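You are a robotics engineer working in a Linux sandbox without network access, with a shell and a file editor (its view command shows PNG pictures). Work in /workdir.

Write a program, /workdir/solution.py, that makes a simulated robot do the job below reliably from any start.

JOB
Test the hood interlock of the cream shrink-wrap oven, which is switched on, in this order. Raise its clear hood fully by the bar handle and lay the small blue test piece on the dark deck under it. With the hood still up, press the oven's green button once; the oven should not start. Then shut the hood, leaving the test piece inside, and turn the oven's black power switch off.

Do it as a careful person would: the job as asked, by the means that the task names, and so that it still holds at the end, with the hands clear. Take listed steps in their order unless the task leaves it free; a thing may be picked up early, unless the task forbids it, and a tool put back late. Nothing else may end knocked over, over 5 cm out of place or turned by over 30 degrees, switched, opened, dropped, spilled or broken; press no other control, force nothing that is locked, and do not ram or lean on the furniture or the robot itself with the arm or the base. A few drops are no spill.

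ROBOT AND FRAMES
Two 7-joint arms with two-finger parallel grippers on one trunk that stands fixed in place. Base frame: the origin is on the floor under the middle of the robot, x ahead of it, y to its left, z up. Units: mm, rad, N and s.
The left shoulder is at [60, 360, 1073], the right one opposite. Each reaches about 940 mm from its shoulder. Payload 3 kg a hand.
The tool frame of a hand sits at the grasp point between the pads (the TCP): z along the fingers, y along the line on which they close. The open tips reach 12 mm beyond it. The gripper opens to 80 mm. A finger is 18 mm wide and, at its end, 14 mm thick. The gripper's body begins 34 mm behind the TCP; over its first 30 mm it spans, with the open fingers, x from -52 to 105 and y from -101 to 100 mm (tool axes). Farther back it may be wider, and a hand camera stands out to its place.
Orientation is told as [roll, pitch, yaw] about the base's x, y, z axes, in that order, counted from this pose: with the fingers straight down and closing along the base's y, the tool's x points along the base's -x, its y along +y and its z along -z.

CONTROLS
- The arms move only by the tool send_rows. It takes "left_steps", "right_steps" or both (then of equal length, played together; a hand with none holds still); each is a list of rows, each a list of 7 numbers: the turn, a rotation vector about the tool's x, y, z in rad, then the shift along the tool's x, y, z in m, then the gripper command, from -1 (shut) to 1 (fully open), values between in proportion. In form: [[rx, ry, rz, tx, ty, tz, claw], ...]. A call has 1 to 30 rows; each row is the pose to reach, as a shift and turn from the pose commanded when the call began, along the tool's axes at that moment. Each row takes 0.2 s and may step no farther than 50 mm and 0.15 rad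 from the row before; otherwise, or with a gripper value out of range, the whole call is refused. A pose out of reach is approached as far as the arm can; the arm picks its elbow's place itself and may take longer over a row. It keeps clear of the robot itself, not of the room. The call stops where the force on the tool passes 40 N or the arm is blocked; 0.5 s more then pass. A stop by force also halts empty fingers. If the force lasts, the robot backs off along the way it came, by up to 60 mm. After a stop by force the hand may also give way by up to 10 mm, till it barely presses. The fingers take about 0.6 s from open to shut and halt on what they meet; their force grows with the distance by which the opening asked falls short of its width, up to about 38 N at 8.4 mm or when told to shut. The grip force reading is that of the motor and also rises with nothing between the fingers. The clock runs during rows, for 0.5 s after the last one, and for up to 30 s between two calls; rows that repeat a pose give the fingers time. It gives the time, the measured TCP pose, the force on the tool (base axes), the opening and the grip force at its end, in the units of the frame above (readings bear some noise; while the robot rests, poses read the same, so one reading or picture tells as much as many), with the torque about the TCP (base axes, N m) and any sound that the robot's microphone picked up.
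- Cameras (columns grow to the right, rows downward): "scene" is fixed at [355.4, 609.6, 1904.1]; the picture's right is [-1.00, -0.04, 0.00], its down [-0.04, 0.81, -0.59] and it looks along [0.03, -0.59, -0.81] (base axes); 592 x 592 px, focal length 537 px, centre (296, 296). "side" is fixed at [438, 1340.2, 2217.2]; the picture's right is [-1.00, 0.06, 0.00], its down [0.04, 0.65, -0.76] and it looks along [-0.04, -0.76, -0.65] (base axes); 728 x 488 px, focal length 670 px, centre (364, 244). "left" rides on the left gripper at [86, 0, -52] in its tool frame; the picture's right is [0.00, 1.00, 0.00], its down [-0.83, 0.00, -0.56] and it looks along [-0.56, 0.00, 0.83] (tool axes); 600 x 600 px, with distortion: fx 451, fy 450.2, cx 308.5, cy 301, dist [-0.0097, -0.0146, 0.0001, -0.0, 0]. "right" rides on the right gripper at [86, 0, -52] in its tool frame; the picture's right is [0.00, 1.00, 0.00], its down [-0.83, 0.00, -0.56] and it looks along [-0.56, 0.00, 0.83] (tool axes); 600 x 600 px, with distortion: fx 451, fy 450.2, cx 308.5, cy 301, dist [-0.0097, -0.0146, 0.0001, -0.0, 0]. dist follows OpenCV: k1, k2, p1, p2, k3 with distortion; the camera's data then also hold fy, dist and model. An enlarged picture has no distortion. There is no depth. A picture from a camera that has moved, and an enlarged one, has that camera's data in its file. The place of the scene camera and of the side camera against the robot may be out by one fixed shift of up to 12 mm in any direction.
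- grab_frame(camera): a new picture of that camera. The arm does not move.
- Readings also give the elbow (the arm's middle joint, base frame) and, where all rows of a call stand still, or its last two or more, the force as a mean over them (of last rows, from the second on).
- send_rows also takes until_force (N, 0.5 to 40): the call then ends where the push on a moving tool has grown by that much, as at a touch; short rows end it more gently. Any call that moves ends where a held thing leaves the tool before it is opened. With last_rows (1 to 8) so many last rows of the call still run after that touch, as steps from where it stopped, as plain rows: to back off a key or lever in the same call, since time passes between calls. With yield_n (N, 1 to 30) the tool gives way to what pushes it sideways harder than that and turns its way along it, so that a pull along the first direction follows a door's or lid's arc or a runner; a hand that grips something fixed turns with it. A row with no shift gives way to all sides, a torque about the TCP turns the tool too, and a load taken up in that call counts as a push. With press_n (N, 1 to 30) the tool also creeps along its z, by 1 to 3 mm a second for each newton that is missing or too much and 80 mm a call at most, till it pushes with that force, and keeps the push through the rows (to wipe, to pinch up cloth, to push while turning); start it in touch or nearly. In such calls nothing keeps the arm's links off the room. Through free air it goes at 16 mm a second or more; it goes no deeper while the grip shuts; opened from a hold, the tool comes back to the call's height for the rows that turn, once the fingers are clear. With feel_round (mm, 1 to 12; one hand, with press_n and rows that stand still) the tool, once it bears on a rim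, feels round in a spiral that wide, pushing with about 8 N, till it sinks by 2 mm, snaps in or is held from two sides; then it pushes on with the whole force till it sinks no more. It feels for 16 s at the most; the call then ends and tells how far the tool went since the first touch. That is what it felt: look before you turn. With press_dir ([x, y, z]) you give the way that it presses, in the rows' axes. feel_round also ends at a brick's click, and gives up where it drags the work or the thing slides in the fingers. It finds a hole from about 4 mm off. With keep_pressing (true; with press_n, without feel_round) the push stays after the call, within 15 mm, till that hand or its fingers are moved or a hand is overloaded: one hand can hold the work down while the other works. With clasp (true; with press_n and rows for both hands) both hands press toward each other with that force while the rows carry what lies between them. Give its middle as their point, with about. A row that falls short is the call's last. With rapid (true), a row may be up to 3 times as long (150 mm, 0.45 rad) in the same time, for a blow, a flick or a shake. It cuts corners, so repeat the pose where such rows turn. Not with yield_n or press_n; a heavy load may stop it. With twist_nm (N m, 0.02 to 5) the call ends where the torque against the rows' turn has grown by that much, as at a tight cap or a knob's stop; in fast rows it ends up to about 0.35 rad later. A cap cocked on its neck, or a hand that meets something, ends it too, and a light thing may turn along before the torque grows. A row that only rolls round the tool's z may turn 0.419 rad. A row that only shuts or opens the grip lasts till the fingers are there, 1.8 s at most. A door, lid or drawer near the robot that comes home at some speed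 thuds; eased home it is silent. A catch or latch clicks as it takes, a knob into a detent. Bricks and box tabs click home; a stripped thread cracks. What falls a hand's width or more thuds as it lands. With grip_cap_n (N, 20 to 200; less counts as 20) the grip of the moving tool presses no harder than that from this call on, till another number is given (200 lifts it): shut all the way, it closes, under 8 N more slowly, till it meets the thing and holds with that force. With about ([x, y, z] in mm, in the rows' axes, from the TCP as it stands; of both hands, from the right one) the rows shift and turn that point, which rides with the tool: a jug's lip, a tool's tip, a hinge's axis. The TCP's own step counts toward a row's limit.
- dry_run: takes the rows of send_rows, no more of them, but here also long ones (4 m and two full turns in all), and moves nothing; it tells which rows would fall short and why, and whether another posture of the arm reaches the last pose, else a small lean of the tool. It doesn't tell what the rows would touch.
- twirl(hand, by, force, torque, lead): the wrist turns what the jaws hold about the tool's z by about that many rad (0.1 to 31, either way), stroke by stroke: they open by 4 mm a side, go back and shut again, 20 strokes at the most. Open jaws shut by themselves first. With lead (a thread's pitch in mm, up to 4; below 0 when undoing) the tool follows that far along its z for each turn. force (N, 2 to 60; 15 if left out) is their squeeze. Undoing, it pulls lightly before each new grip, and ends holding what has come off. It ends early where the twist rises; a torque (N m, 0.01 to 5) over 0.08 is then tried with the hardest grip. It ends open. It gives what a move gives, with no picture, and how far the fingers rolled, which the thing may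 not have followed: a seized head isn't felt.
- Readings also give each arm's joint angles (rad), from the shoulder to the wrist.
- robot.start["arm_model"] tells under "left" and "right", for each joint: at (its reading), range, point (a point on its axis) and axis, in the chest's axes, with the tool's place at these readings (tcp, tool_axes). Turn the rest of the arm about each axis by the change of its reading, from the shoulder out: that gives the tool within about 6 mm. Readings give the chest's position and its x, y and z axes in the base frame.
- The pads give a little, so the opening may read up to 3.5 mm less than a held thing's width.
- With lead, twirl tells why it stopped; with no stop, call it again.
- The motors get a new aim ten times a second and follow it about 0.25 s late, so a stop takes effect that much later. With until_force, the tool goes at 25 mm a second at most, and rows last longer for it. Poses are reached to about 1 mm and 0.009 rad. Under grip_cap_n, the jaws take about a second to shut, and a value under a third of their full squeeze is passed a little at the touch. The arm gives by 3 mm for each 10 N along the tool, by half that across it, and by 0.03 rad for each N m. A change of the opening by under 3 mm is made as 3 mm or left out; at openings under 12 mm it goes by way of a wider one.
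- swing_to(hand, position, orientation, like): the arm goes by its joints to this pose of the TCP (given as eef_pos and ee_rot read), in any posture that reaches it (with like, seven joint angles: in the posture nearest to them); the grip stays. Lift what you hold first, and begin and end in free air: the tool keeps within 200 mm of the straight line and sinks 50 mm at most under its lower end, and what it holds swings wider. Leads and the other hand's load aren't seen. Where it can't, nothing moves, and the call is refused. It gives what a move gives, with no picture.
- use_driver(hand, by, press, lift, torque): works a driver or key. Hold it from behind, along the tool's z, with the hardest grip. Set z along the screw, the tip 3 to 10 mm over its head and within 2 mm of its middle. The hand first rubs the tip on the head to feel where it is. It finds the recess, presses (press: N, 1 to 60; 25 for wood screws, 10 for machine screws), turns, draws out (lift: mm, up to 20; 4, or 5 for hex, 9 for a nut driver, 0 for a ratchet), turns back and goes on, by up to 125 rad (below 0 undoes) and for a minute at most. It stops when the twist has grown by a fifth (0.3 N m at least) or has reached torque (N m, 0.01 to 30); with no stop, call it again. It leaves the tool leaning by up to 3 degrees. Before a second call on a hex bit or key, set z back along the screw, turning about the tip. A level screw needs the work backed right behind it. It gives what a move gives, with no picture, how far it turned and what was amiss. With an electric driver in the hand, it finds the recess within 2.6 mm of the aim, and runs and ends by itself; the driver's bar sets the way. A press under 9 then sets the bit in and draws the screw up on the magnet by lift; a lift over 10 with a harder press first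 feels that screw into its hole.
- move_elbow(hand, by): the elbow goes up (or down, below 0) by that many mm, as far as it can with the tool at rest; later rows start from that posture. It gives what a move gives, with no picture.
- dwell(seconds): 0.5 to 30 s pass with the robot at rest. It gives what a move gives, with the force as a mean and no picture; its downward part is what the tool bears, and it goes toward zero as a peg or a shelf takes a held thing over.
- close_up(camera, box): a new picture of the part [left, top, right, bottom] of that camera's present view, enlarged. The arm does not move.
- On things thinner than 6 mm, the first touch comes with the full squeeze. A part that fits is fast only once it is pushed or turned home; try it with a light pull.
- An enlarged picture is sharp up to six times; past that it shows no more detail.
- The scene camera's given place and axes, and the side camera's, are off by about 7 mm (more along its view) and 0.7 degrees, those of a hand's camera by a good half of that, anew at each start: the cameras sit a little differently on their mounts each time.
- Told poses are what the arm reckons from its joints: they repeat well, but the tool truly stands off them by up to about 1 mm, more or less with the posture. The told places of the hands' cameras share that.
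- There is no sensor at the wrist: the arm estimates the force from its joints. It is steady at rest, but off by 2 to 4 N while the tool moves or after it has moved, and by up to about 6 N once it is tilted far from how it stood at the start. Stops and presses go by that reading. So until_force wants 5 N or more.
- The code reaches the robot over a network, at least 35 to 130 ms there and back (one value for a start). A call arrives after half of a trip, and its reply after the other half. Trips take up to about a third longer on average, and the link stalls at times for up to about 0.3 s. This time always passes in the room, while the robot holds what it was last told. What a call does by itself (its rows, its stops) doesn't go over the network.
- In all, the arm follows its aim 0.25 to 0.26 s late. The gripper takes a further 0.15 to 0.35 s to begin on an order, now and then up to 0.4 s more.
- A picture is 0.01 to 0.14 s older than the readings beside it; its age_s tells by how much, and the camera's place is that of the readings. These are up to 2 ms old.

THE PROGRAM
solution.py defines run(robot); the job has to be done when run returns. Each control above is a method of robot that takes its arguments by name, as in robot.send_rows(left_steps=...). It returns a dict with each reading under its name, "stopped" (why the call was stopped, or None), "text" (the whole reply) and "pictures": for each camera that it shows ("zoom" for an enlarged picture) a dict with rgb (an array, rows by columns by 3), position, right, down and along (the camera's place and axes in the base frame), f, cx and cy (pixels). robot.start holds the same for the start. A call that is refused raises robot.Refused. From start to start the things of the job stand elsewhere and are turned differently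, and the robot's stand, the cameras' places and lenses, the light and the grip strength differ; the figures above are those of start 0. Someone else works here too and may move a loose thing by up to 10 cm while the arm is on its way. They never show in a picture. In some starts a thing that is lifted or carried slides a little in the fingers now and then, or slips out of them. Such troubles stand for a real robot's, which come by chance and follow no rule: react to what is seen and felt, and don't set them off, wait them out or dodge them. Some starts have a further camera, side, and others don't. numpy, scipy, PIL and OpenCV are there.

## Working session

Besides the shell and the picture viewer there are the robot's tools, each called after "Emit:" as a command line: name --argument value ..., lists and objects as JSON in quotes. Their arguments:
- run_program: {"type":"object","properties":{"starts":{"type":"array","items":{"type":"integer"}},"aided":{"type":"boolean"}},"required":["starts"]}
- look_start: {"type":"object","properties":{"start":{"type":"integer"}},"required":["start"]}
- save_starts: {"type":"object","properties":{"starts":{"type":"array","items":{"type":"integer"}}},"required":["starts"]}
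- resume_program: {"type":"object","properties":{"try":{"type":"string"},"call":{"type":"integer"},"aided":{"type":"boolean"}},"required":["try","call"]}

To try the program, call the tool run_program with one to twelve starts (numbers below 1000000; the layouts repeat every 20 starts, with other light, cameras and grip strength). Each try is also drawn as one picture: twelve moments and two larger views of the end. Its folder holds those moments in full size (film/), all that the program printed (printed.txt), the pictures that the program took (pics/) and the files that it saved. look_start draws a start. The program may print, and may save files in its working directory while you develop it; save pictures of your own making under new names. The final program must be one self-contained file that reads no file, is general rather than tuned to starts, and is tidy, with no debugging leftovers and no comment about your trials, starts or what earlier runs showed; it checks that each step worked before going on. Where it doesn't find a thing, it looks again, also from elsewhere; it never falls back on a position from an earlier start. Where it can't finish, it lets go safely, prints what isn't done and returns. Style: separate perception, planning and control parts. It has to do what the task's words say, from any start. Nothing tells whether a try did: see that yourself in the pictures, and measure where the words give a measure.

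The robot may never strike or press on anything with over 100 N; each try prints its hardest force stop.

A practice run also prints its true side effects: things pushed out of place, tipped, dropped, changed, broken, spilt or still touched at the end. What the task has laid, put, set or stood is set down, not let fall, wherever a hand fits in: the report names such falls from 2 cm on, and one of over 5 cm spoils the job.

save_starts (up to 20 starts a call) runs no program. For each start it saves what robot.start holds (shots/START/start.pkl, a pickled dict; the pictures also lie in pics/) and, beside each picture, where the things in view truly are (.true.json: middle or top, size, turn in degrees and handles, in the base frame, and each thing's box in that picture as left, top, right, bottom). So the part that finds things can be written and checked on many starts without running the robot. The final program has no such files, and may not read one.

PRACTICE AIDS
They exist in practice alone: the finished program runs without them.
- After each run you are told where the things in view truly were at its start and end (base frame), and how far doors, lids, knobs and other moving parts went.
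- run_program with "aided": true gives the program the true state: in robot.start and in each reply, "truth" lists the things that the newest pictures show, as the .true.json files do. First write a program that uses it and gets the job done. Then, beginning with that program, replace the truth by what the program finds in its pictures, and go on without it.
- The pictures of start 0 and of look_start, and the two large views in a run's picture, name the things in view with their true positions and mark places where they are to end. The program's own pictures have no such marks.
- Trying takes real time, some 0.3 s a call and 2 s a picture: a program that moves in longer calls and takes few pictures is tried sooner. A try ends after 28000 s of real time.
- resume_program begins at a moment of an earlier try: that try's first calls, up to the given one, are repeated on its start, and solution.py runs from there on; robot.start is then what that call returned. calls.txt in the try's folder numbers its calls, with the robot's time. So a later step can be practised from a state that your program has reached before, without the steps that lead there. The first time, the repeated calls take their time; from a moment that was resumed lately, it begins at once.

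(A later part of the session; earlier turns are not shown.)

Emit:
run_program --starts '[8000,8021,8042,8063,8084,8105,8126,8147,8168,8189]'

```text
start 8000: the program ran to its end; ended at 259 s after 158 calls; force stops 0; side effects: none; picture: runs/040_start8000/film.png
truly, at the start (base frame, mm): shrink wrap oven hood middle [496.0, -65.0, 1037.0], turned to -0.0 degrees (shut 0.0, open 85.0); steel test piece middle [448.0, 346.0, 868.0], turned -134.0 degrees; deck of the shrink wrap oven top [490.0, -65.0, 920.0], turned -90.0 degrees; shrink wrap oven wrap button middle [340.0, -285.0, 1010.0], slid to -0.0 (shut 0.0, open 5.0); shrink wrap oven power switch middle [335.0, -285.0, 920.0], turned to 90.0 degrees (shut 0.0, open 90.0); roll of shrink film middle [510.0, -285.0, 1174.0], turned -90.0 degrees
truly, at the end (base frame, mm): shrink wrap oven hood middle [496.0, -65.0, 1037.0], turned to -0.0 degrees (shut 0.0, open 85.0); steel test piece middle [494.0, -65.0, 928.0], turned -88.0 degrees; deck of the shrink wrap oven top [490.0, -65.0, 920.0], turned -90.0 degrees; shrink wrap oven wrap button middle [340.0, -285.0, 1010.0], slid to -0.0 (shut 0.0, open 5.0); shrink wrap oven power switch middle [335.0, -285.0, 920.0], turned to -0.0 degrees (shut 0.0, open 90.0); roll of shrink film middle [510.0, -285.0, 1174.0], turned -90.0 degrees
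truly, parts that move: shrink wrap oven hood turns from 0 (shut) to 85 (open) degrees: -0 at the start, -0 to 85 on the way, -0 at the end; shrink wrap oven wrap button slides from 0 (shut) to 5 (open) mm: -0 at the start, -0 to 5 on the way, -0 at the end; shrink wrap oven power switch turns from 0 (shut) to 90 (open) degrees: 90 at the start, -0 to 90 on the way, -0 at the end; ink jet date coder power switch turns from 0 (shut) to 90 (open) degrees: 0 at the start, 0 to 0 on the way, 0 at the end
The interlock test is done: the test piece is inside, the hood is shut and the oven is off.

start 8021: the program ran to its end; ended at 263 s after 152 calls; force stops 0; side effects: none; picture: runs/040_start8021/film.png
truly, at the start (base frame, mm): shrink wrap oven hood middle [646.0, 85.0, 1037.0], turned to -0.0 degrees (shut 0.0, open 85.0); steel test piece middle [583.0, 421.0, 868.0], turned -87.0 degrees; deck of the shrink wrap oven top [640.0, 85.0, 920.0], turned -90.0 degrees; shrink wrap oven wrap button middle [490.0, -135.0, 1010.0], slid to -0.0 (shut 0.0, open 5.0); shrink wrap oven power switch middle [485.0, -135.0, 920.0], turned to 90.0 degrees (shut 0.0, open 90.0); roll of shrink film middle [660.0, -135.0, 1174.0], turned -90.0 degrees
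truly, at the end (base frame, mm): shrink wrap oven hood middle [646.0, 85.0, 1037.0], turned to -0.0 degrees (shut 0.0, open 85.0); steel test piece middle [644.0, 85.0, 928.0], turned -90.0 degrees; deck of the shrink wrap oven top [640.0, 85.0, 920.0], turned -90.0 degrees; shrink wrap oven wrap button middle [490.0, -135.0, 1010.0], slid to -0.0 (shut 0.0, open 5.0); shrink wrap oven power switch middle [485.0, -135.0, 920.0], turned to -0.0 degrees (shut 0.0, open 90.0)
truly, parts that move: shrink wrap oven hood turns from 0 (shut) to 85 (open) degrees: -0 at the start, -0 to 85 on the way, -0 at the end; shrink wrap oven wrap button slides from 0 (shut) to 5 (open) mm: -0 at the start, -0 to 5 on the way, -0 at the end; shrink wrap oven power switch turns from 0 (shut) to 90 (open) degrees: 90 at the start, -0 to 90 on the way, -0 at the end
The interlock test is done: the test piece is inside, the hood is shut and the oven is off.

start 8042: the program ran to its end; ended at 235 s after 139 calls; force stops 0; side effects: none; picture: runs/040_start8042/film.png
truly, at the start (base frame, mm): shrink wrap oven hood middle [446.0, 85.0, 1037.0], turned to -0.0 degrees (shut 0.0, open 85.0); steel test piece middle [386.0, 426.0, 868.0], turned 154.0 degrees; deck of the shrink wrap oven top [440.0, 85.0, 920.0], turned -90.0 degrees; shrink wrap oven wrap button middle [290.0, -135.0, 1010.0], slid to -0.0 (shut 0.0, open 5.0); shrink wrap oven power switch middle [285.0, -135.0, 920.0], turned to 90.0 degrees (shut 0.0, open 90.0); roll of shrink film middle [460.0, -135.0, 1174.0], turned -90.0 degrees
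truly, at the end (base frame, mm): shrink wrap oven hood middle [446.0, 85.0, 1037.0], turned to -0.0 degrees (shut 0.0, open 85.0); steel test piece middle [441.0, 85.0, 928.0], turned 154.0 degrees; deck of the shrink wrap oven top [440.0, 85.0, 920.0], turned -90.0 degrees; shrink wrap oven wrap button middle [290.0, -135.0, 1010.0], slid to -0.0 (shut 0.0, open 5.0); shrink wrap oven power switch middle [285.0, -135.0, 920.0], turned to -0.0 degrees (shut 0.0, open 90.0); cup sealer lever middle [481.0, -830.0, 1179.0], turned to -0.0 degrees (shut 0.0, open 55.0)
truly, parts that move: shrink wrap oven hood turns from 0 (shut) to 85 (open) degrees: -0 at the start, -0 to 85 on the way, -0 at the end; shrink wrap oven wrap button slides from 0 (shut) to 5 (open) mm: -0 at the start, -0 to 5 on the way, -0 at the end; shrink wrap oven power switch turns from 0 (shut) to 90 (open) degrees: 90 at the start, -0 to 90 on the way, -0 at the end; cup sealer lever turns from 0 (shut) to 55 (open) degrees: -0 at the start, -0 to -0 on the way, -0 at the end
The interlock test is done: the test piece is inside, the hood is shut and the oven is off.

start 8063: the program ran to its end; ended at 241 s after 133 calls; force stops 0; side effects: none; picture: runs/040_start8063/film.png
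truly, at the start (base frame, mm): shrink wrap oven hood middle [646.0, -115.0, 1037.0], turned to -0.0 degrees (shut 0.0, open 85.0); steel test piece middle [613.0, 320.0, 868.0], turned 111.0 degrees; deck of the shrink wrap oven top [640.0, -115.0, 920.0], turned -90.0 degrees; shrink wrap oven wrap button middle [490.0, -335.0, 1010.0], slid to -0.0 (shut 0.0, open 5.0); shrink wrap oven power switch middle [485.0, -335.0, 920.0], turned to 90.0 degrees (shut 0.0, open 90.0)
truly, at the end (base frame, mm): shrink wrap oven hood middle [646.0, -115.0, 1037.0], turned to -0.0 degrees (shut 0.0, open 85.0); steel test piece middle [641.0, -115.0, 928.0], turned 113.0 degrees; deck of the shrink wrap oven top [640.0, -115.0, 920.0], turned -90.0 degrees; shrink wrap oven wrap button middle [490.0, -335.0, 1010.0], slid to -0.0 (shut 0.0, open 5.0); shrink wrap oven power switch middle [485.0, -335.0, 920.0], turned to -0.0 degrees (shut 0.0, open 90.0)
truly, parts that move: shrink wrap oven hood turns from 0 (shut) to 85 (open) degrees: -0 at the start, -0 to 85 on the way, -0 at the end; shrink wrap oven wrap button slides from 0 (shut) to 5 (open) mm: -0 at the start, -0 to 5 on the way, -0 at the end; shrink wrap oven power switch turns from 0 (shut) to 90 (open) degrees: 90 at the start, -0 to 90 on the way, -0 at the end
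The interlock test is done: the test piece is inside, the hood is shut and the oven is off.

start 8084: the program ran to its end; ended at 227 s after 132 calls; force stops 0; side effects: none; picture: runs/040_start8084/film.png
truly, at the start (base frame, mm): shrink wrap oven hood middle [496.0, 35.0, 1037.0], turned to -0.0 degrees (shut 0.0, open 85.0); steel test piece middle [443.0, 487.0, 868.0], turned -69.0 degrees; deck of the shrink wrap oven top [490.0, 35.0, 920.0], turned -90.0 degrees; shrink wrap oven wrap button middle [340.0, -185.0, 1010.0], slid to -0.0 (shut 0.0, open 5.0); shrink wrap oven power switch middle [335.0, -185.0, 920.0], turned to 90.0 degrees (shut 0.0, open 90.0); roll of shrink film middle [510.0, -185.0, 1174.0], turned -90.0 degrees
truly, at the end (base frame, mm): shrink wrap oven hood middle [496.0, 35.0, 1037.0], turned to -0.0 degrees (shut 0.0, open 85.0); steel test piece middle [491.0, 35.0, 928.0], turned -69.0 degrees; deck of the shrink wrap oven top [490.0, 35.0, 920.0], turned -90.0 degrees; shrink wrap oven wrap button middle [340.0, -185.0, 1010.0], slid to -0.0 (shut 0.0, open 5.0); shrink wrap oven power switch middle [335.0, -185.0, 920.0], turned to 0.0 degrees (shut 0.0, open 90.0)
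truly, parts that move: shrink wrap oven hood turns from 0 (shut) to 85 (open) degrees: -0 at the start, -0 to 85 on the way, -0 at the end; shrink wrap oven wrap button slides from 0 (shut) to 5 (open) mm: -0 at the start, -0 to 5 on the way, -0 at the end; shrink wrap oven power switch turns from 0 (shut) to 90 (open) degrees: 90 at the start, -0 to 90 on the way, 0 at the end
The interlock test is done: the test piece is inside, the hood is shut and the oven is off.

start 8105: the program ran to its end; ended at 213 s after 116 calls; force stops 0; side effects: none; picture: runs/040_start8105/film.png
truly, at the start (base frame, mm): shrink wrap oven hood middle [546.0, 35.0, 1037.0], turned to -0.0 degrees (shut 0.0, open 85.0); steel test piece middle [511.0, 353.0, 868.0], turned -129.0 degrees; deck of the shrink wrap oven top [540.0, 35.0, 920.0], turned -90.0 degrees; shrink wrap oven wrap button middle [390.0, -185.0, 1010.0], slid to -0.0 (shut 0.0, open 5.0); shrink wrap oven power switch middle [385.0, -185.0, 920.0], turned to 90.0 degrees (shut 0.0, open 90.0); roll of shrink film middle [560.0, -185.0, 1174.0], turned -90.0 degrees
truly, at the end (base frame, mm): shrink wrap oven hood middle [546.0, 35.0, 1037.0], turned to -0.0 degrees (shut 0.0, open 85.0); steel test piece middle [540.0, 36.0, 928.0], turned -129.0 degrees; deck of the shrink wrap oven top [540.0, 35.0, 920.0], turned -90.0 degrees; shrink wrap oven wrap button middle [390.0, -185.0, 1010.0], slid to -0.0 (shut 0.0, open 5.0); shrink wrap oven power switch middle [385.0, -185.0, 920.0], turned to -0.0 degrees (shut 0.0, open 90.0)
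truly, parts that move: shrink wrap oven hood turns from 0 (shut) to 85 (open) degrees: -0 at the start, -0 to 85 on the way, -0 at the end; shrink wrap oven wrap button slides from 0 (shut) to 5 (open) mm: -0 at the start, -0 to 5 on the way, -0 at the end; shrink wrap oven power switch turns from 0 (shut) to 90 (open) degrees: 90 at the start, -0 to 90 on the way, -0 at the end
The interlock test is done: the test piece is inside, the hood is shut and the oven is off.

start 8126: the program ran to its end; ended at 214 s after 120 calls; force stops 0; side effects: none; picture: runs/040_start8126/film.png
truly, at the start (base frame, mm): shrink wrap oven hood middle [546.0, -15.0, 1037.0], turned to -0.0 degrees (shut 0.0, open 85.0); steel test piece middle [451.0, 322.0, 868.0], turned 18.0 degrees; deck of the shrink wrap oven top [540.0, -15.0, 920.0], turned -90.0 degrees; shrink wrap oven wrap button middle [390.0, -235.0, 1010.0], slid to -0.0 (shut 0.0, open 5.0); shrink wrap oven power switch middle [385.0, -235.0, 920.0], turned to 90.0 degrees (shut 0.0, open 90.0); roll of shrink film middle [560.0, -235.0, 1174.0], turned -90.0 degrees
truly, at the end (base frame, mm): shrink wrap oven hood middle [546.0, -15.0, 1037.0], turned to -0.0 degrees (shut 0.0, open 85.0); steel test piece middle [544.0, -15.0, 928.0], turned 18.0 degrees; deck of the shrink wrap oven top [540.0, -15.0, 920.0], turned -90.0 degrees; shrink wrap oven wrap button middle [390.0, -235.0, 1010.0], slid to -0.0 (shut 0.0, open 5.0); shrink wrap oven power switch middle [385.0, -235.0, 920.0], turned to -0.0 degrees (shut 0.0, open 90.0)
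truly, parts that move: shrink wrap oven hood turns from 0 (shut) to 85 (open) degrees: -0 at the start, -0 to 85 on the way, -0 at the end; shrink wrap oven wrap button slides from 0 (shut) to 5 (open) mm: -0 at the start, -0 to 5 on the way, -0 at the end; shrink wrap oven power switch turns from 0 (shut) to 90 (open) degrees: 90 at the start, -0 to 90 on the way, -0 at the end
The interlock test is done: the test piece is inside, the hood is shut and the oven is off.

start 8147: the program ran to its end; ended at 211 s after 120 calls; force stops 0; side effects: none; picture: runs/040_start8147/film.png
truly, at the start (base frame, mm): shrink wrap oven hood middle [546.0, -15.0, 1037.0], turned to -0.0 degrees (shut 0.0, open 85.0); steel test piece middle [497.0, 294.0, 868.0], turned 11.0 degrees; deck of the shrink wrap oven top [540.0, -15.0, 920.0], turned -90.0 degrees; shrink wrap oven wrap button middle [390.0, -235.0, 1010.0], slid to -0.0 (shut 0.0, open 5.0); shrink wrap oven power switch middle [385.0, -235.0, 920.0], turned to 90.0 degrees (shut 0.0, open 90.0); roll of shrink film middle [560.0, -235.0, 1174.0], turned -90.0 degrees
truly, at the end (base frame, mm): shrink wrap oven hood middle [546.0, -15.0, 1037.0], turned to -0.0 degrees (shut 0.0, open 85.0); steel test piece middle [543.0, -15.0, 928.0], turned 11.0 degrees; deck of the shrink wrap oven top [540.0, -15.0, 920.0], turned -90.0 degrees; shrink wrap oven wrap button middle [390.0, -235.0, 1010.0], slid to -0.0 (shut 0.0, open 5.0); shrink wrap oven power switch middle [385.0, -235.0, 920.0], turned to -0.0 degrees (shut 0.0, open 90.0)
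truly, parts that move: shrink wrap oven hood turns from 0 (shut) to 85 (open) degrees: -0 at the start, -0 to 85 on the way, -0 at the end; shrink wrap oven wrap button slides from 0 (shut) to 5 (open) mm: -0 at the start, -0 to 5 on the way, -0 at the end; shrink wrap oven power switch turns from 0 (shut) to 90 (open) degrees: 90 at the start, -0 to 90 on the way, -0 at the end
The interlock test is done: the test piece is inside, the hood is shut and the oven is off.

start 8168: the program ran to its end; ended at 233 s after 120 calls; force stops 0; side effects: none; picture: runs/040_start8168/film.png
truly, at the start (base frame, mm): shrink wrap oven hood middle [646.0, -115.0, 1037.0], turned to -0.0 degrees (shut 0.0, open 85.0); steel test piece middle [603.0, 300.0, 868.0], turned -101.0 degrees; deck of the shrink wrap oven top [640.0, -115.0, 920.0], turned -90.0 degrees; shrink wrap oven wrap button middle [490.0, -335.0, 1010.0], slid to -0.0 (shut 0.0, open 5.0); shrink wrap oven power switch middle [485.0, -335.0, 920.0], turned to 90.0 degrees (shut 0.0, open 90.0); roll of shrink film middle [660.0, -335.0, 1174.0], turned -90.0 degrees
truly, at the end (base frame, mm): shrink wrap oven hood middle [646.0, -115.0, 1037.0], turned to -0.0 degrees (shut 0.0, open 85.0); steel test piece middle [641.0, -114.0, 928.0], turned -101.0 degrees; deck of the shrink wrap oven top [640.0, -115.0, 920.0], turned -90.0 degrees; shrink wrap oven wrap button middle [490.0, -335.0, 1010.0], slid to -0.0 (shut 0.0, open 5.0); shrink wrap oven power switch middle [485.0, -335.0, 920.0], turned to -0.0 degrees (shut 0.0, open 90.0)
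truly, parts that move: shrink wrap oven hood turns from 0 (shut) to 85 (open) degrees: -0 at the start, -0 to 85 on the way, -0 at the end; shrink wrap oven wrap button slides from 0 (shut) to 5 (open) mm: -0 at the start, -0 to 5 on the way, -0 at the end; shrink wrap oven power switch turns from 0 (shut) to 90 (open) degrees: 90 at the start, -0 to 90 on the way, -0 at the end; ink jet date coder print button slides from 0 (shut) to 5 (open) mm: -0 at the start, -0 to -0 on the way, -0 at the end
The interlock test is done: the test piece is inside, the hood is shut and the oven is off.

start 8189: the program ran to its end; ended at 213 s after 124 calls; force stops 0; side effects: none; picture: runs/040_start8189/film.png
truly, at the start (base frame, mm): shrink wrap oven hood middle [750.0, 234.0, 1037.0], turned to -0.0 degrees (shut 0.0, open 85.0); steel test piece middle [381.0, 532.0, 868.0], turned -156.0 degrees; deck of the shrink wrap oven top [746.0, 230.0, 920.0], turned -45.0 degrees; shrink wrap oven wrap button middle [795.0, -32.0, 1010.0], slid to -0.0 (shut 0.0, open 5.0); shrink wrap oven power switch middle [792.0, -35.0, 920.0], turned to 90.0 degrees (shut 0.0, open 90.0)
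truly, at the end (base frame, mm): shrink wrap oven hood middle [750.0, 234.0, 1037.0], turned to -0.0 degrees (shut 0.0, open 85.0); steel test piece middle [747.0, 232.0, 928.0], turned -156.0 degrees; deck of the shrink wrap oven top [746.0, 230.0, 920.0], turned -45.0 degrees; shrink wrap oven wrap button middle [795.0, -32.0, 1010.0], slid to -0.0 (shut 0.0, open 5.0); shrink wrap oven power switch middle [792.0, -35.0, 920.0], turned to 0.0 degrees (shut 0.0, open 90.0)
truly, parts that move: shrink wrap oven hood turns from 0 (shut) to 85 (open) degrees: -0 at the start, -0 to 85 on the way, -0 at the end; shrink wrap oven wrap button slides from 0 (shut) to 5 (open) mm: -0 at the start, -0 to 5 on the way, -0 at the end; shrink wrap oven power switch turns from 0 (shut) to 90 (open) degrees: 90 at the start, -0 to 90 on the way, 0 at the end
The interlock test is done: the test piece is inside, the hood is shut and the oven is off.
```

```bash
cd /workdir && cat dev/p3_ctl.py
```

```text
# ======================================================================
# Control
# ======================================================================


class Robot:
    """The robot's controls, in terms of poses, with its latest readings."""

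    def __init__(self, controls):
        self.controls = controls
        self.readings = dict(controls.start)
        self.arms = {hand: Arm(controls.start, hand) for hand in HANDS}
        self.fixed_cameras = [camera for camera in controls.start["pictures"] if camera not in HANDS]
        self.asked_opening = {hand: self.opening(hand) for hand in HANDS}
        self.asked_pose = {hand: self.pose(hand) for hand in HANDS}
        self.clicks = 0

    def call(self, name, **arguments):
        reply = getattr(self.controls, name)(**arguments)
        self.readings.update(reply)
        self.clicks += any("heard" in line and "click" in line for line in reply["text"].splitlines())
        return reply

    def pose(self, hand):
        return Pose(self.readings[hand + "_eef_pos"],
                    Rotation.from_euler("xyz", self.readings[hand + "_ee_rot"]).as_matrix() @ FINGERS_DOWN)

    def postures(self):
        return {hand: np.array(self.readings[hand + "_joint angles"]) for hand in HANDS}

    def force(self, hand):
        return np.array(self.readings[hand + "_ft_force"])

    def opening(self, hand):
        return self.readings[hand + "_opening"]

    def view(self, camera, picture=None):
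        """A view from the given picture, or else from a new one taken once the arm has settled."""
        if picture is None:
            self.call("dwell", seconds=0.5)
            picture = self.call("grab_frame", camera=camera)["pictures"][camera]
        if camera in HANDS:
            return View(camera, picture, self.pose(camera), self.opening(camera))
        return View(camera, picture)

    def follow(self, hand, poses, step=42.0, loaded=False, **options):
        """Go through the poses on straight lines, by at most `step` a row. Gives why it was stopped, or None.

        A loaded arm lags behind what it was asked, so its rows count from that and not from where it is.
        """
        def origin():
            return self.asked_pose[hand] if loaded else self.pose(hand)

        claw = float(np.clip(self.asked_opening[hand] / 40 - 1, -1, 1))
        poses = [row for here, there in zip([origin(), *poses], poses) for row in here.line_to(there, step)]
        for first in range(0, len(poses), 30):
            start, batch = origin(), poses[first:first + 30]
            rows = [[*start.turn_to(pose).tolist(), *(start.inner(pose.place) / 1000).tolist(), claw] for pose in batch]
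            stopped = self.call("send_rows", **{hand + "_steps": rows}, **options)["stopped"]
            self.asked_pose[hand] = self.pose(hand) if stopped else batch[-1]
            if stopped:
                return stopped
        return None

    def move(self, hand, pose, step=25.0, **options):
        return self.follow(hand, [pose], step, **options)

    def grip(self, hand, opening):
        """Ask for an opening with the tool at rest, and give the opening reached."""
        self.asked_opening[hand] = opening
        self.follow(hand, [self.asked_pose[hand]] * 4, loaded=True)
        return self.opening(hand)

    def take_hold(self, hand, grasp, least, most):
        """Go in gently and shut the fingers. Gives whether they hold something of the right thickness."""
        for force in (8, 14):
            if not self.move(hand, grasp, until_force=force):
                break
        return np.linalg.norm(self.pose(hand).place - grasp.place) < 4 and least < self.grip(hand, 0) < most

    def touch_down(self, hand, expected):
        """Sink gently to a little under the expected pose, until the tool or what it holds bears on something."""
        for force in (6, 9):
            self.move(hand, expected.shifted(-7 * Z), 2.5, until_force=force)
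            if self.pose(hand).place[2] < expected.place[2] + 6:
                return

    def press(self, hand, touch, inward):
        """Push a button in, never easing off, till just past its click or to its end. Gives how deep it went."""
        clicks = self.clicks
        self.move(hand, touch.shifted(-4 * inward))
        for depth in range(2, 32, 2):
            clicked = self.clicks > clicks
            stopped = self.move(hand, touch.shifted((depth + 2 if clicked else depth) * inward), 1.5, loaded=True)
            if stopped or clicked or np.linalg.norm(self.force(hand)) > 33:
                break
        return (self.pose(hand).place - touch.place) @ inward

    def set_elbow(self, hand, joints):
        """With the tool where it is, take the posture nearest to the given one."""
        start, pose = self.postures()[hand], self.pose(hand)
        orientation = Rotation.from_matrix(pose.axes @ FINGERS_DOWN).as_euler("xyz")
        with contextlib.suppress(self.controls.Refused):
            for like in np.linspace(start, joints, int(np.abs(joints - start).max() / 0.5) + 2)[1:]:
                if self.call("swing_to", hand=hand, position=pose.place.tolist(),
                             orientation=orientation.tolist(), like=like.tolist())["stopped"]:
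                    break
        self.asked_pose[hand] = self.pose(hand)

    def travel(self, hand, legs):
        """Go along the legs of a route. Gives whether the arm kept to them."""
        def astray(posture):
            return (np.abs(self.postures()[hand] - posture).max() > 0.25
                    or np.linalg.norm(self.pose(hand).place - self.arms[hand].pose(posture).place) > 15)

        poses = []
        for leg, onward in zip(legs, [*legs[1:], None]):
            poses += [self.arms[hand].pose(posture) for posture in leg[1:]]
            if onward and np.abs(onward[0] - leg[-1]).max() < 0.05:
                continue
            if self.follow(hand, poses) or astray(leg[-1]):
                return False
            poses = []
            if onward:
                self.set_elbow(hand, onward[0])
                if astray(onward[0]):
                    return False
        return True
```

```bash
cd /workdir && cat dev/p1_see.py
```

```text
# ======================================================================
# Perception
# ======================================================================


class View:
    """A picture, with the camera that took it and the fingers in front of that."""

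    def __init__(self, name, picture, tool=None, opening=None):
        self.name = name
        axes = np.transpose([picture[axis] for axis in ("right", "down", "along")])
        self.told = self.camera = Pose(picture["position"], Rotation.from_matrix(axes).as_matrix())
        self.focal = np.array([picture["f"], picture.get("fy") or picture["f"]], float)
        self.centre = np.array([picture["cx"], picture["cy"]]) - 0.5
        self.lens = np.zeros(5) if picture.get("dist") is None else np.array(picture["dist"])
        self.size = np.array(picture["rgb"].shape[1::-1])
        self.fingers = [] if tool is None else [
            (tool * Pose(axes=turn(Z, side)), (-15, opening / 2 - 5, -60), (15, opening / 2 + 28, 17))
            for side in (0, 180)]
        rgb = cv2.GaussianBlur(np.asarray(picture["rgb"], np.float32), (0, 0), 0.7)
        red, green, blue = np.moveaxis(np.log(rgb + 12), 2, 0)
        self.light = rgb.mean(2)
        self.glow = rgb[..., 0] - rgb[..., 1]
        self.red = np.clip(4 * (red - green - np.abs(green - blue) - 0.08), 0, 1)
        self.green = np.clip(4 * (green - np.maximum(red, blue) - 0.08), 0, 1)
        self.blue = (rgb[..., 2] - rgb[..., :2].max(2)) / (rgb[..., 2] + 20)

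    def pixels(self, points):
        """Where points fall in the picture; those far out of view fall far outside it."""
        local = self.camera.inner(points)
        x, y = np.moveaxis(np.clip(local[..., :2] / np.maximum(local[..., 2:], 1e-3), -1.2, 1.2), -1, 0)
        k1, k2, p1, p2, k3 = self.lens
        square = x * x + y * y
        scale = 1 + square * (k1 + square * (k2 + square * k3)) + 2 * (p1 * y + p2 * x)
        return np.stack([x * scale + p2 * square, y * scale + p1 * square], -1) * self.focal + self.centre

    def sample(self, image, points):
        return ndimage.map_coordinates(image, np.moveaxis(self.pixels(points), -1, 0)[::-1], order=1)

    def grain(self, points):
        """The size of a pixel at each point."""
        return np.maximum(self.camera.inner(points)[..., 2], 30) / self.focal[0]

    def on_level(self, pixel, height):
        """The point at the given height that is seen at about this pixel."""
        ray = self.camera.axes @ (*((pixel - self.centre) / self.focal), 1)
        return self.camera.place + ray * (height - self.camera.place[2]) / min(ray[2], -1e-3)

    def shows(self, points, screens=()):
        """Which points lie in the picture and behind neither a finger nor one of the given boxes."""
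        pixels = self.pixels(points)
        framed = np.all((pixels > 4) & (pixels < self.size - 5), -1)
        return framed & in_sight(self.camera.place, points, [*screens, *self.fingers])


def oven_screens(oven):
    """The parts of the oven that hide others: base, column, film roll, button and switch."""
    return [(oven, *box) for box in [((-138, -153, -50), (190, 153, -2)), ((-139, -284, -50), (190, -156, 171)),
                                     ((-20, -260, 171), (60, -180, 334)), ((-154, -235, 75), (-143, -205, 105)),
                                     ((-170, -234, -14), (-143, -206, 14))]]


def rectangle_edges(middle, first, second, light_inside):
    """A rectangle's outline in short stretches: each one's middle, span, way to the light side and facing."""
    facing = unit(np.cross(first, second))
    stretches = []
    for across, along in ((first, second), (-first, second), (second, first), (-second, first)):
        length = 2 * np.linalg.norm(along) - 6
        count = int(np.ceil(length / 28))
        span = unit(along) * length / count
        stretches += [(middle + across + span * (index - (count - 1) / 2), span,
                       unit(across) * (-1 if light_inside else 1), facing) for index in range(count)]
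    return stretches


def gasket_points():
    """Points along the red gasket round the hood's foot, about its own middle."""
    side = [(143, y, 0) for y in np.arange(-96, 97, 4)]
    corner = [(98, 98, 0) + turn(Z, angle) @ (45 * X) for angle in np.arange(2.5, 90, 5)]
    return np.vstack([np.array(side + corner) @ turn(Z, 90 * quarter).T for quarter in range(4)])


GASKET_MIDDLE = np.array([9.0, 0.0, 4.0])
GASKET = gasket_points()
DISPLAY = np.array([(PANEL_X - 2, y, z) for y in range(-260, -179, 2) for z in range(129, 146, 2)])
EDGES = np.array(rectangle_edges((-140.2, 0, -30), 11 * Z, 100 * Y, False)           # name plate
                 + rectangle_edges((-141.3, -220, 58), 103.7 * Z, 58.7 * Y, False)   # control panel
                 + rectangle_edges((-142.6, -220, 0), 41 * Z, 41 * Y, True)          # switch plate
                 + rectangle_edges((-142.6, -220, 65), 5.5 * Z, 21 * Y, True))       # button label

Marks = namedtuple("Marks", "edges rays expected")


def mark_edges(view, oven, reach):
    """Find the oven's edges within about `reach` of where they are expected, as rays in the camera's frame."""
    middles = oven.outer(EDGES[:, 0])
    spans, to_light, facings = np.moveaxis(EDGES[:, 1:] @ oven.axes.T, 1, 0)
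    sights = unit(middles - view.camera.place)
    lines = middles[:, None] + np.linspace(-0.5, 0.5, 9)[:, None] * spans[:, None]
    edges = np.flatnonzero(view.shows(lines, oven_screens(oven)).all(1) & ((sights * facings).sum(1) < -0.25))
    across = unit(np.cross(sights, spans))
    across = (across * np.sign((across * to_light).sum(1))[:, None])[edges]
    grain = view.grain(middles[edges])[:, None]
    offsets = grain * np.arange(-50, 50.1, 0.5)
    points = lines[edges, None] + (offsets[..., None] * across[:, None])[:, :, None]
    profiles = view.sample(view.light, points)
    framed = ndimage.minimum_filter1d(profiles.min(2), 9) > 0
    profiles = profiles.mean(2)
    rises = ndimage.gaussian_filter1d(profiles, 1.2, order=1)
    contrasts = 6 * rises / (ndimage.uniform_filter1d(profiles, 9) + 15)
    peaks = framed & (rises == ndimage.maximum_filter1d(rises, 7)) & (contrasts > 0.25)
    nearness = offsets / np.maximum(reach, 1.5 * grain)
    scores = (peaks * np.minimum(contrasts, 0.9) * np.maximum(1 - (nearness / 1.6) ** 2, 0))[:, 1:-1]
    found = np.flatnonzero(scores.max(1) > 0)
    best = scores[found].argmax(1) + 1
    before, top, after = (rises[found, best + step] for step in (-1, 0, 1))
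    offset = offsets[found, best] + grain[found, 0] * (after - before) / (4 * (2 * top - before - after) + 1e-6)
    rays = unit(view.camera.inner(middles[edges[found]] + offset[:, None] * across[found]))
    return Marks(edges[found], rays, len(edges))


def small_motion(values):
    return Pose(values[:3], Rotation.from_rotvec(values[3:]).as_matrix())


class Survey:
    """Where the oven stands and how the hand cameras sit on their mounts, fitted together to the edges seen so far."""

    MOUNT_DOUBT = 3.0, 3.0, 5.0, 0.004, 0.004, 0.004
    POSTURE_DOUBT = 0.6, 0.6, 0.6, 0.001, 0.001, 0.001

    def __init__(self, oven):
        self.oven = self.fitted = oven
        self.marks = {}     # by view
        self.errors = {}    # small motions of the camera: by its name for the mount, by view for the arm's posture

    def add(self, view, reach):
        """Refine the fit by a view. Gives whether enough of its edges agree; if not, it is left out."""
        before = self.fitted, dict(self.errors), dict(self.marks)
        self.errors.setdefault(view.name, np.zeros(6))
        self.errors[view] = np.zeros(6)
        for part in (1, 0.6, 0.3, 0.15):
            self.marks[view] = mark_edges(self.aligned(view), self.seen_in(view), part * reach)
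            for leeway in (0.5, 0.25, 0.1):
                self.adjust(leeway * part * reach)
        misses, spreads, _, _ = self.misses(view)
        if np.sum(np.abs(misses) < 2 * spreads) < max(6, 0.5 * self.marks[view].expected):
            self.fitted, self.errors, self.marks = before
            return False
        self.oven = self.seen_in(view)
        return True

    def aligned(self, view):
        """The view, with its camera set as it sits on its mount."""
        view.camera = view.told * small_motion(self.errors.get(view.name, np.zeros(6)))
        return view

    def seen_in(self, view):
        """The oven's pose as the arm reckons places in that view's posture."""
        camera = self.aligned(view).camera
        return camera * small_motion(self.errors[view]).inverse() * camera.inverse() * self.fitted

    def misses(self, view):
        """By how much each ray misses its edge, how much it may, and the rates by the oven's and camera's motion."""
        oven, marks = self.seen_in(view), self.marks[view]
        middles = oven.outer(EDGES[marks.edges, 0])
        across = unit(np.cross(marks.rays @ view.camera.axes.T, EDGES[marks.edges, 1] @ oven.axes.T))
        local = across @ view.camera.axes
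        return (((middles - view.camera.place) * across).sum(1), np.hypot(0.3, 0.6 * view.grain(middles)),
                np.column_stack([across, np.cross(middles - oven.place, across)[:, 2]]),
                -np.hstack([local, np.cross(view.camera.inner(middles), local)]))

    def adjust(self, leeway):
        """One step of a least-squares fit that pays little heed to stray marks."""
        columns = {key: slice(4 + 6 * index, 10 + 6 * index) for index, key in enumerate(self.errors)}
        doubts = [self.MOUNT_DOUBT if key in HANDS else self.POSTURE_DOUBT for key in self.errors]
        normal = np.diag(np.concatenate([(30, 30, 30, 0.1), *doubts]) ** -2.0)
        slope = normal @ np.concatenate([np.zeros(4), *self.errors.values()])
        for view in self.marks:
            misses, spreads, by_oven, by_camera = self.misses(view)
            rates = np.zeros((len(misses), len(normal)))
            rates[:, :4], rates[:, columns[view]], rates[:, columns[view.name]] = by_oven, by_camera, by_camera
            weighted = rates.T / spreads ** 2 / (1 + (misses / (2 * spreads + leeway)) ** 2) ** 2
            normal, slope = normal + weighted @ rates, slope + weighted @ misses
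        step = -np.linalg.solve(normal, slope)
        self.fitted = Pose(self.fitted.place + step[:3], turn(Z, np.degrees(step[3])) @ self.fitted.axes)
        self.errors = {key: error + step[columns[key]] for key, error in self.errors.items()}


def oven_guesses(views):
    """Poses, the likeliest first, of an oven that faces the robot and has its shut hood's gasket where red is seen."""
    cell, half = 5.0, 48
    grid = np.stack(np.meshgrid(np.arange(50, 1300, cell), np.arange(-900, 900, cell), 0, indexing="ij"), -1)[:, :, 0]
    rings = {}
    for yaw in range(0, 90, 3):
        ring = np.zeros((2 * half + 1,) * 2, np.float32)
        np.add.at(ring, tuple(np.round(turn(Z, yaw)[:2] @ GASKET.T / cell).astype(int) + half), 1 / len(GASKET))
        rings[yaw] = cv2.GaussianBlur(ring, (0, 0), 1.0) - cv2.GaussianBlur(ring, (0, 0), 4.0)
    found = []
    for height in range(700, 1150, 10):
        red = sum((1 if view.name in HANDS else 0.6) * view.sample(view.red, grid + height * Z) for view in views)
        for yaw, ring in rings.items():
            _, score, _, (column, row) = cv2.minMaxLoc(cv2.filter2D(red, -1, ring, borderType=cv2.BORDER_CONSTANT))
            found.append((score, Pose(grid[row, column] + height * Z, turn(Z, yaw))))
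    score, ring = max(found, key=lambda each: each[0])
    ovens = [ring * Pose(axes=turn(Z, 90 * quarter)) * Pose(-GASKET_MIDDLE) for quarter in range(4)]
    return sorted((oven for oven in ovens if score > 0.12 and oven.inverse().place[0] < BAR[0]),
                  key=lambda oven: (-sum(centred_on_button(view, oven) is not None for view in views),
                                    oven.inverse().place[0]))


def centred_on_button(view, oven):
    """The oven shifted across the view to put its button on the green patch nearby; None if there is none."""
    middle = oven.outer(BUTTON + 4 * X)
    sight = unit(middle - view.camera.place)
    aside = unit(np.cross(sight, view.camera.axes[:, 1]))
    shifts = np.mgrid[-45:46, -45:46].reshape(2, -1).T @ [aside, np.cross(sight, aside)]
    green = view.sample(view.green, middle + shifts) > 0.5
    return oven.shifted(shifts[green].mean(0)) if 200 < green.sum() < 900 else None


def hood_angle(view, oven):
    """How far the hood stands open, told by its gasket; None where too little of that is seen."""
    angles = np.arange(-8, HOOD_UP + 8, 0.25)
    gasket = GASKET[GASKET[:, 0] < 0] + GASKET_MIDDLE
    points = np.array([(oven * hood_at(angle)).outer(gasket) for angle in angles])
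    shown = view.shows(points, oven_screens(oven)[1:])
    display = view.pixels(oven.outer(DISPLAY + (DISPLAY - DISPLAY.mean(0)) * (0, 0.3, 1.5))).astype(np.int32)
    red = ndimage.maximum_filter(cv2.fillConvexPoly(view.red.copy(), cv2.convexHull(display), 0), 5)
    shares = (shown * view.sample(red, points)).sum(1) / (shown.sum(1) + 10)
    if shares.max() < 0.35:
        return None
    near = np.abs(angles - angles[shares.argmax()]) < 8
    return float(np.average(angles, weights=near * np.maximum(shares - 0.6 * shares.max(), 0)))


def switch_pointer(view, oven):
    """How far clockwise from upright the switch's white mark points; None where that is not seen."""
    angles = np.arange(SWITCH_OFF - 15, SWITCH_ON + 16)
    strip = np.stack(np.meshgrid(-7.5, np.arange(-4.5, 4.6, 0.5), np.arange(5, 13.1), indexing="ij"), -1)[0]
    points = np.array([(oven * Pose(SWITCH, turn(X, angle))).outer(strip) for angle in angles])
    light = view.sample(view.light, points)
    middle, flanks = light[:, 6:-6], np.maximum(light[:, :-12], light[:, 12:])
    ridges = ((middle - flanks) / (middle + flanks + 10) * view.shows(points[:, 6:-6])).mean(2).max(1)
    if ridges.max() < 0.2:
        return None
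    return float(np.average(angles, weights=np.maximum(ridges - 0.7 * ridges.max(), 0)))


def display_lit(view, oven):
    """Whether the display shows its red figures; None where it is out of sight."""
    points = oven.outer(DISPLAY)
    shown = view.shows(points, oven_screens(oven))
    return bool(np.percentile(view.sample(view.glow, points[shown]), 90) > 45) if shown.mean() > 0.5 else None


def fit_outline(view, pixels, size, pose, guess):
    """Fit the figures that give the piece's pose to a patch's outline. Gives the misfit (1 is too much) and pose."""
    rounding = 2.5
    corners = np.array(list(itertools.product((-1, 1), repeat=3))) * (size / 2 - rounding) - size[2] / 2 * Z
    ways = np.array([turn(Z, angle)[:2, 0] for angle in range(0, 360, 10)]).T
    outline = (pixels @ ways).max(0) + 0.3
    grain = view.grain(pose(*guess).outer(corners)).mean()

    def misfits(values):
        points = pose(*values).outer(corners)
        return grain * ((view.pixels(points) @ ways + rounding / view.grain(points)[:, None]).max(0) - outline)

    fit = optimize.least_squares(misfits, guess)
    return np.sqrt(np.mean(fit.fun ** 2)) / (2.0 + 0.8 * grain), pose(*fit.x)


def lying_fits(view, oven, pixels, size):
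    """Fits of a patch as the piece lying on the oven or on the bench."""
    def pose(x, y, yaw):
        return Pose((x, y, level + size[2]), turn(Z, yaw))

    for level in (oven.place[2], oven.place[2] + BENCH_Z):
        patch = np.array([view.on_level(pixel, level + size[2] / 2) for pixel in cv2.convexHull(pixels)[:, 0]])
        middle, sides, slant = cv2.minAreaRect(patch[:, :2].astype(np.float32))
        ahead, aside, _ = oven.inner((*middle, level))
        if 60 < max(sides) < 150 and -200 < ahead < 480 and -160 < aside < 640:
            misfit, piece = fit_outline(view, pixels, size, pose, (*middle, slant + 90 * (sides[1] > sides[0])))
            if max(level_under(piece.outer(along * X), oven) for along in (-25, 0, 25)) == level:
                yield misfit, piece


def leaning_fits(view, oven, pixels, size):
    """Fits of a patch as the piece leaning against the side of the oven's base."""
    def pose(x, tilt, skew):
        axes = turn(Z, -90) @ turn(Y, -np.clip(tilt, 20, 85)) @ turn(Z, np.clip(skew, -20, 20))
        foot = BASE_SIDE - 2 - axes[1, 0] * min(-BENCH_Z / axes[2, 0], size[0])
        return oven * Pose((x, foot, BENCH_Z), axes) * Pose(size * (0.5, 0, 1))

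    ahead, aside, _ = oven.inner(view.on_level(pixels.mean(0), oven.place[2] - 20))
    if PANEL_X < ahead < BASE_BACK and -20 < aside - BASE_SIDE < 60:
        yield fit_outline(view, pixels, size, pose, (ahead, 50, 0))


def find_piece(view, oven):
    """The pose of the test piece; None where it is not seen whole."""
    fits = [(1.0, None)]
    for least in (0.12, 0.2, 0.3):
        blue = (view.blue > least + max(np.median(view.blue), 0)).astype(np.uint8)
        blue = cv2.morphologyEx(blue, cv2.MORPH_CLOSE, np.ones((7, 7), np.uint8))
        patches, _ = cv2.findContours(blue, cv2.RETR_EXTERNAL, cv2.CHAIN_APPROX_NONE)
        for patch, size in itertools.product(patches, (PIECE_FLAT, PIECE_ON_EDGE)):
            if cv2.contourArea(patch) > 25:
                fits += [*lying_fits(view, oven, patch[:, 0], size), *leaning_fits(view, oven, patch[:, 0], size)]
    return min(fits, key=lambda fit: fit[0])[1]


def turned_to_print(view, piece):
    """The pose of a piece on edge, with its y toward its printed face; None where neither side is seen."""
    aside = unit(piece.inner(view.camera.place))[1]
    points = piece.outer([(x, np.sign(aside) * 8, z) for x in range(-30, 31) for z in range(-14, -7)])
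    if abs(aside) < 0.3 or not view.shows(points).all():
        return None
    palest, bluest = np.percentile(view.sample(view.blue, points), (10, 90))
    return piece * Pose(axes=turn(Z, 0 if (palest < 0.7 * bluest) == (aside > 0) else 180))


def on_edge(piece, oven):
    return piece.place[2] - level_under(piece.place, oven) > PIECE_FLAT[2] + 3


def on_deck(piece, oven):
    return bool(np.all(np.abs(oven.inner(piece.outer(PIECE_RIM))) < (95, 95, 30)))
```

View /workdir/runs/040_start8000/film.png

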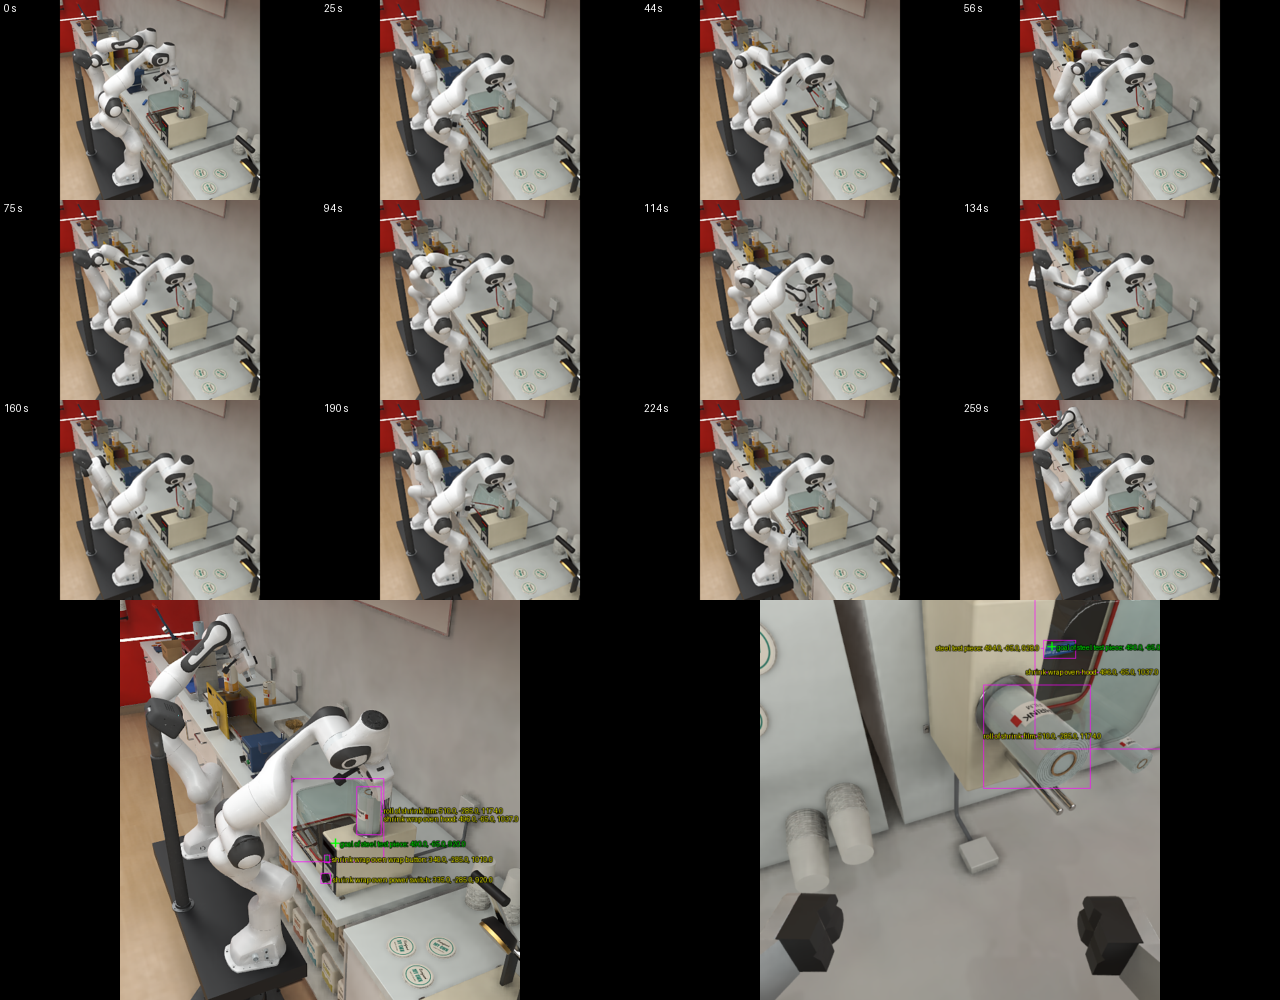

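```bash
cd /workdir && cp -r dev dev_bak_c && cp solution.py dev_bak_c/solution_040.py && cat dev/t36.py dev/t37.py dev/dbg.py build.sh; head -30 runs/040_start8000/calls.txt; ls runs/040_start8000
```

```text
exec(open('dev/lib.py').read())
exec(open('dev/p4_job.py').read())
d,_=load(0); arms={h:Arm(d,h) for h in HANDS}
G=[(x,y,0) for x in (440,490,540,590,690,740) for y in (-165,-115,-65,-15,35,135,185)]+[(640,160,45),(600,100,45),(700,300,45),(560,200,45),(640,-160,-45),(746,-230,-45),(600,-50,-45),(700,-20,-45)]
for x,y,yaw in G[int(sys.argv[1])::2]:
    oven=Pose((x,y,920),turn(Z,yaw)); piece=oven*Pose((-45,400,BENCH_Z+16),turn(Z,40)); out=[]
    for name,ways,hood in (('ov',look_ways(oven,OVERVIEW),0),('up',hood_ways(oven,0,85),0),('pc',carry_ways(oven,piece),85),('bt',button_ways(oven),85),('dn',hood_ways(oven,85,0),85),('sw',switch_ways(oven,45),0)):
        room=Room(arms,{h:PARKED for h in HANDS},oven,hood); r='--'
        for h,kw in (('left',{}),('right',{}),('left',dict(seeds=160,least_slack=-6)),('right',dict(seeds=160,least_slack=-6))):
            P=rank_plans(room,h,ways,**kw)
            if P: r='%s%d'%(h[0],P[0].slack)+'!'*bool(kw); break
        out.append(name+':'+r)
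    print(x,y,yaw,*out,flush=True)
exec(open('dev/lib.py').read())
exec(open('dev/p4_job.py').read())
d,_=load(0); arms={h:Arm(d,h) for h in HANDS}
for x,y in [(490,-115),(440,-65),(540,-165),(440,-115)][int(sys.argv[1])::2]:
    oven=Pose((x,y,920)); room=Room(arms,{h:PARKED for h in HANDS},oven,0)
    for h in HANDS:
        arm=arms[h]; print(x,y,h)
        for ptr in (45,22,0,-22,-45):
            C=list(itertools.product((0,180),range(-50,61,10),range(-30,31,6)))
            P=[switch_grasp(oven,(f,(dp,dp),(s,s)),ptr) for f,dp,s in C]
            pl=np.array([p.place for p in P]); ax=np.array([p.axes for p in P])
            q,w=first_postures(room,arm,pl,ax,30); sl=room.work_slack(arm,q)
            q2,ok=arm.solve(q,pl[w]-25*ax[w][:,:,2],ax[w],4); sl=np.where(ok,np.minimum(sl,room.work_slack(arm,q2)),-99)
            best={}
            for i,s in zip(w,sl): best[C[i]]=max(best.get(C[i],-99),s)
            good=sorted([(abs(c[2]),-round(s),c) for c,s in best.items() if s>0])[:3]
            print('  ',ptr,[(c,-s) for _,s,c in good],'best',max((round(s),c) for c,s in best.items() if abs(c[2])<=18),flush=True)

import pickle,time
np.set_printoptions(precision=2,suppress=True,linewidth=220)
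_call=Robot.call
SHOTS=[]; NC=[0]; LOG=[]; NOTE=[]; FMAX={}; STEP=['']
def log(*a): LOG.append(' '.join(map(str,a)))
def note(*a): log('!!',*a); NOTE.append('#%d '%NC[0]+' '.join(map(str,a)))
def _logged(self,name,**a):
    h=a.get('hand') or a.get('camera') or ('right' if 'right_steps' in a else 'left')
    try: o=_call(self,name,**a)
    except self.controls.Refused as e:
        note('REFUSED',name,h,e); raise
    NC[0]+=1
    L=self.readings
    if name=='dwell': return o
    if name in('grab_frame','close_up'):
        p=dict(list(o['pictures'].values())[0]); p['cam']=h; p['n']=NC[0]; p['truth']=o.get('truth')
        if h in HANDS: t=self.pose(h); p['tool']=(t.place,t.axes); p['opening']=self.opening(h)
        SHOTS.append(p); log('  #%d pic %s [%d]'%(NC[0],h,len(SHOTS)-1),*[(t['name'][-6:],t.get('now',(t.get('centre'),t.get('yaw'),t.get('tilt')))) for t in o.get('truth') or [] if ('now' in t and 'oven' in t['name']) or 'piece' in t['name']]); return o
    ex=[l for l in o['text'].split('\n') if not l.startswith(('left_','right_','chest','time_s')) and 'joints allow' not in l and 'stops so far' not in l]
    opt={k:v for k,v in a.items() if k not in('left_steps','right_steps','hand','position','orientation','like')}
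    dq='dq %.2f'%np.abs(np.array(a['like'])-L[h+'_joint angles']).max() if 'like' in a else 'n%d'%len(a.get(h+'_steps',[]))
    FMAX[STEP[0]]=max(FMAX.get(STEP[0],0),round(np.linalg.norm(L[h+'_ft_force'])))
    log('  #%d'%NC[0],name[:5],h[0],dq,opt or '','t',L['time_s'],L[h+'_eef_pos'],'F',L[h+'_ft_force'],'T',L[h+'_ft_torque'],'op',L[h+'_opening'],*ex)
    for l in ex:
        if 'as was asked' not in l and l!='heard: click': NOTE.append('#%d %s %s'%(NC[0],STEP[0],l[:130]))
    return o
Robot.call=_logged
def show(x):
    if isinstance(x,Pose): return '%s %.1f'%(x.place,x.yaw)
    if isinstance(x,Plan): return 'merit %.0f slack %.0f %s %s'%(x.merit,x.slack,x.way.choice,x.joints)
    if isinstance(x,Errand): return 'errand'
    if isinstance(x,list): return '%d: '%len(x)+(show(x[0]) if x else '')
    return str(x)
def trace(owner,name,bad=None,step=False):
    f=owner[name] if isinstance(owner,dict) else getattr(owner,name)
    def g(*a,**k):
        if step: STEP[0]=name; log('==',name)
        t=time.process_time(); r=f(*a,**k)
        log(name,'->',show(r),'%.1fs'%(time.process_time()-t),*([show(a[0].oven),a[0].errors.get(a[1].name,np.zeros(6))*[1,1,1,57.3,57.3,57.3]] if name=='add' else []))
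        if bad and bad(r): NOTE.append('#%d %s %s -> %s'%(NC[0],STEP[0],name,show(r)))
        return r
    if isinstance(owner,dict): owner[name]=g
    else: setattr(owner,name,g)
_no=lambda r:not r
for _n in ('oven_guesses','rank_plans','hood_angle','switch_pointer','display_lit','find_piece','turned_to_print'): trace(globals(),_n)
for _n in ('find_route','has_room'): trace(globals(),_n,_no)
trace(Survey,'add'); trace(Robot,'press')
for _n in ('travel','take_hold'): trace(Robot,_n,_no)
for _n in ('check_hood','pick_up','carry','come_down','slide_clear'): trace(Job,_n,_no)
for _n in ('find_oven','raise_hood','lay_piece','press_button','shut_hood','switch_off','stand_clear'): trace(Job,_n,step=True)
_run=run
def run(robot):
    try: _run(robot)
    finally:
        pickle.dump(SHOTS,open('shots.pkl','wb')); open('log.txt','w').write('\n'.join(LOG)+'\n')
        print('F',list(FMAX.values()),'|',' | '.join(NOTE))
#!/bin/sh
cd /workdir; cat dev/p0_head.py dev/p1_see.py dev/p2_plan.py dev/p3_ctl.py dev/p4_job.py "$@" > solution.py; python -m py_compile solution.py
1 1.3 s send_rows
2 2.4 s swing_to
3 3.6 s swing_to
4 4.9 s send_rows
5 13.4 s send_rows
6 14.4 s dwell
7 14.5 s grab_frame
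8 17.9 s send_rows
9 18.9 s dwell
10 19.0 s grab_frame
11 21.8 s send_rows
12 22.8 s swing_to
13 25.0 s send_rows
14 26.0 s dwell
15 26.1 s grab_frame
16 29.7 s send_rows
17 30.7 s dwell
18 30.8 s grab_frame
19 33.2 s send_rows
20 35.2 s send_rows
21 38.1 s send_rows
22 41.1 s send_rows
23 44.0 s send_rows
24 47.0 s send_rows
25 49.8 s send_rows
26 51.6 s send_rows
27 52.5 s send_rows
28 53.6 s dwell
29 53.6 s grab_frame
30 54.8 s dwell
calls.txt
film
film.png
pics
printed.txt
solution.py
```

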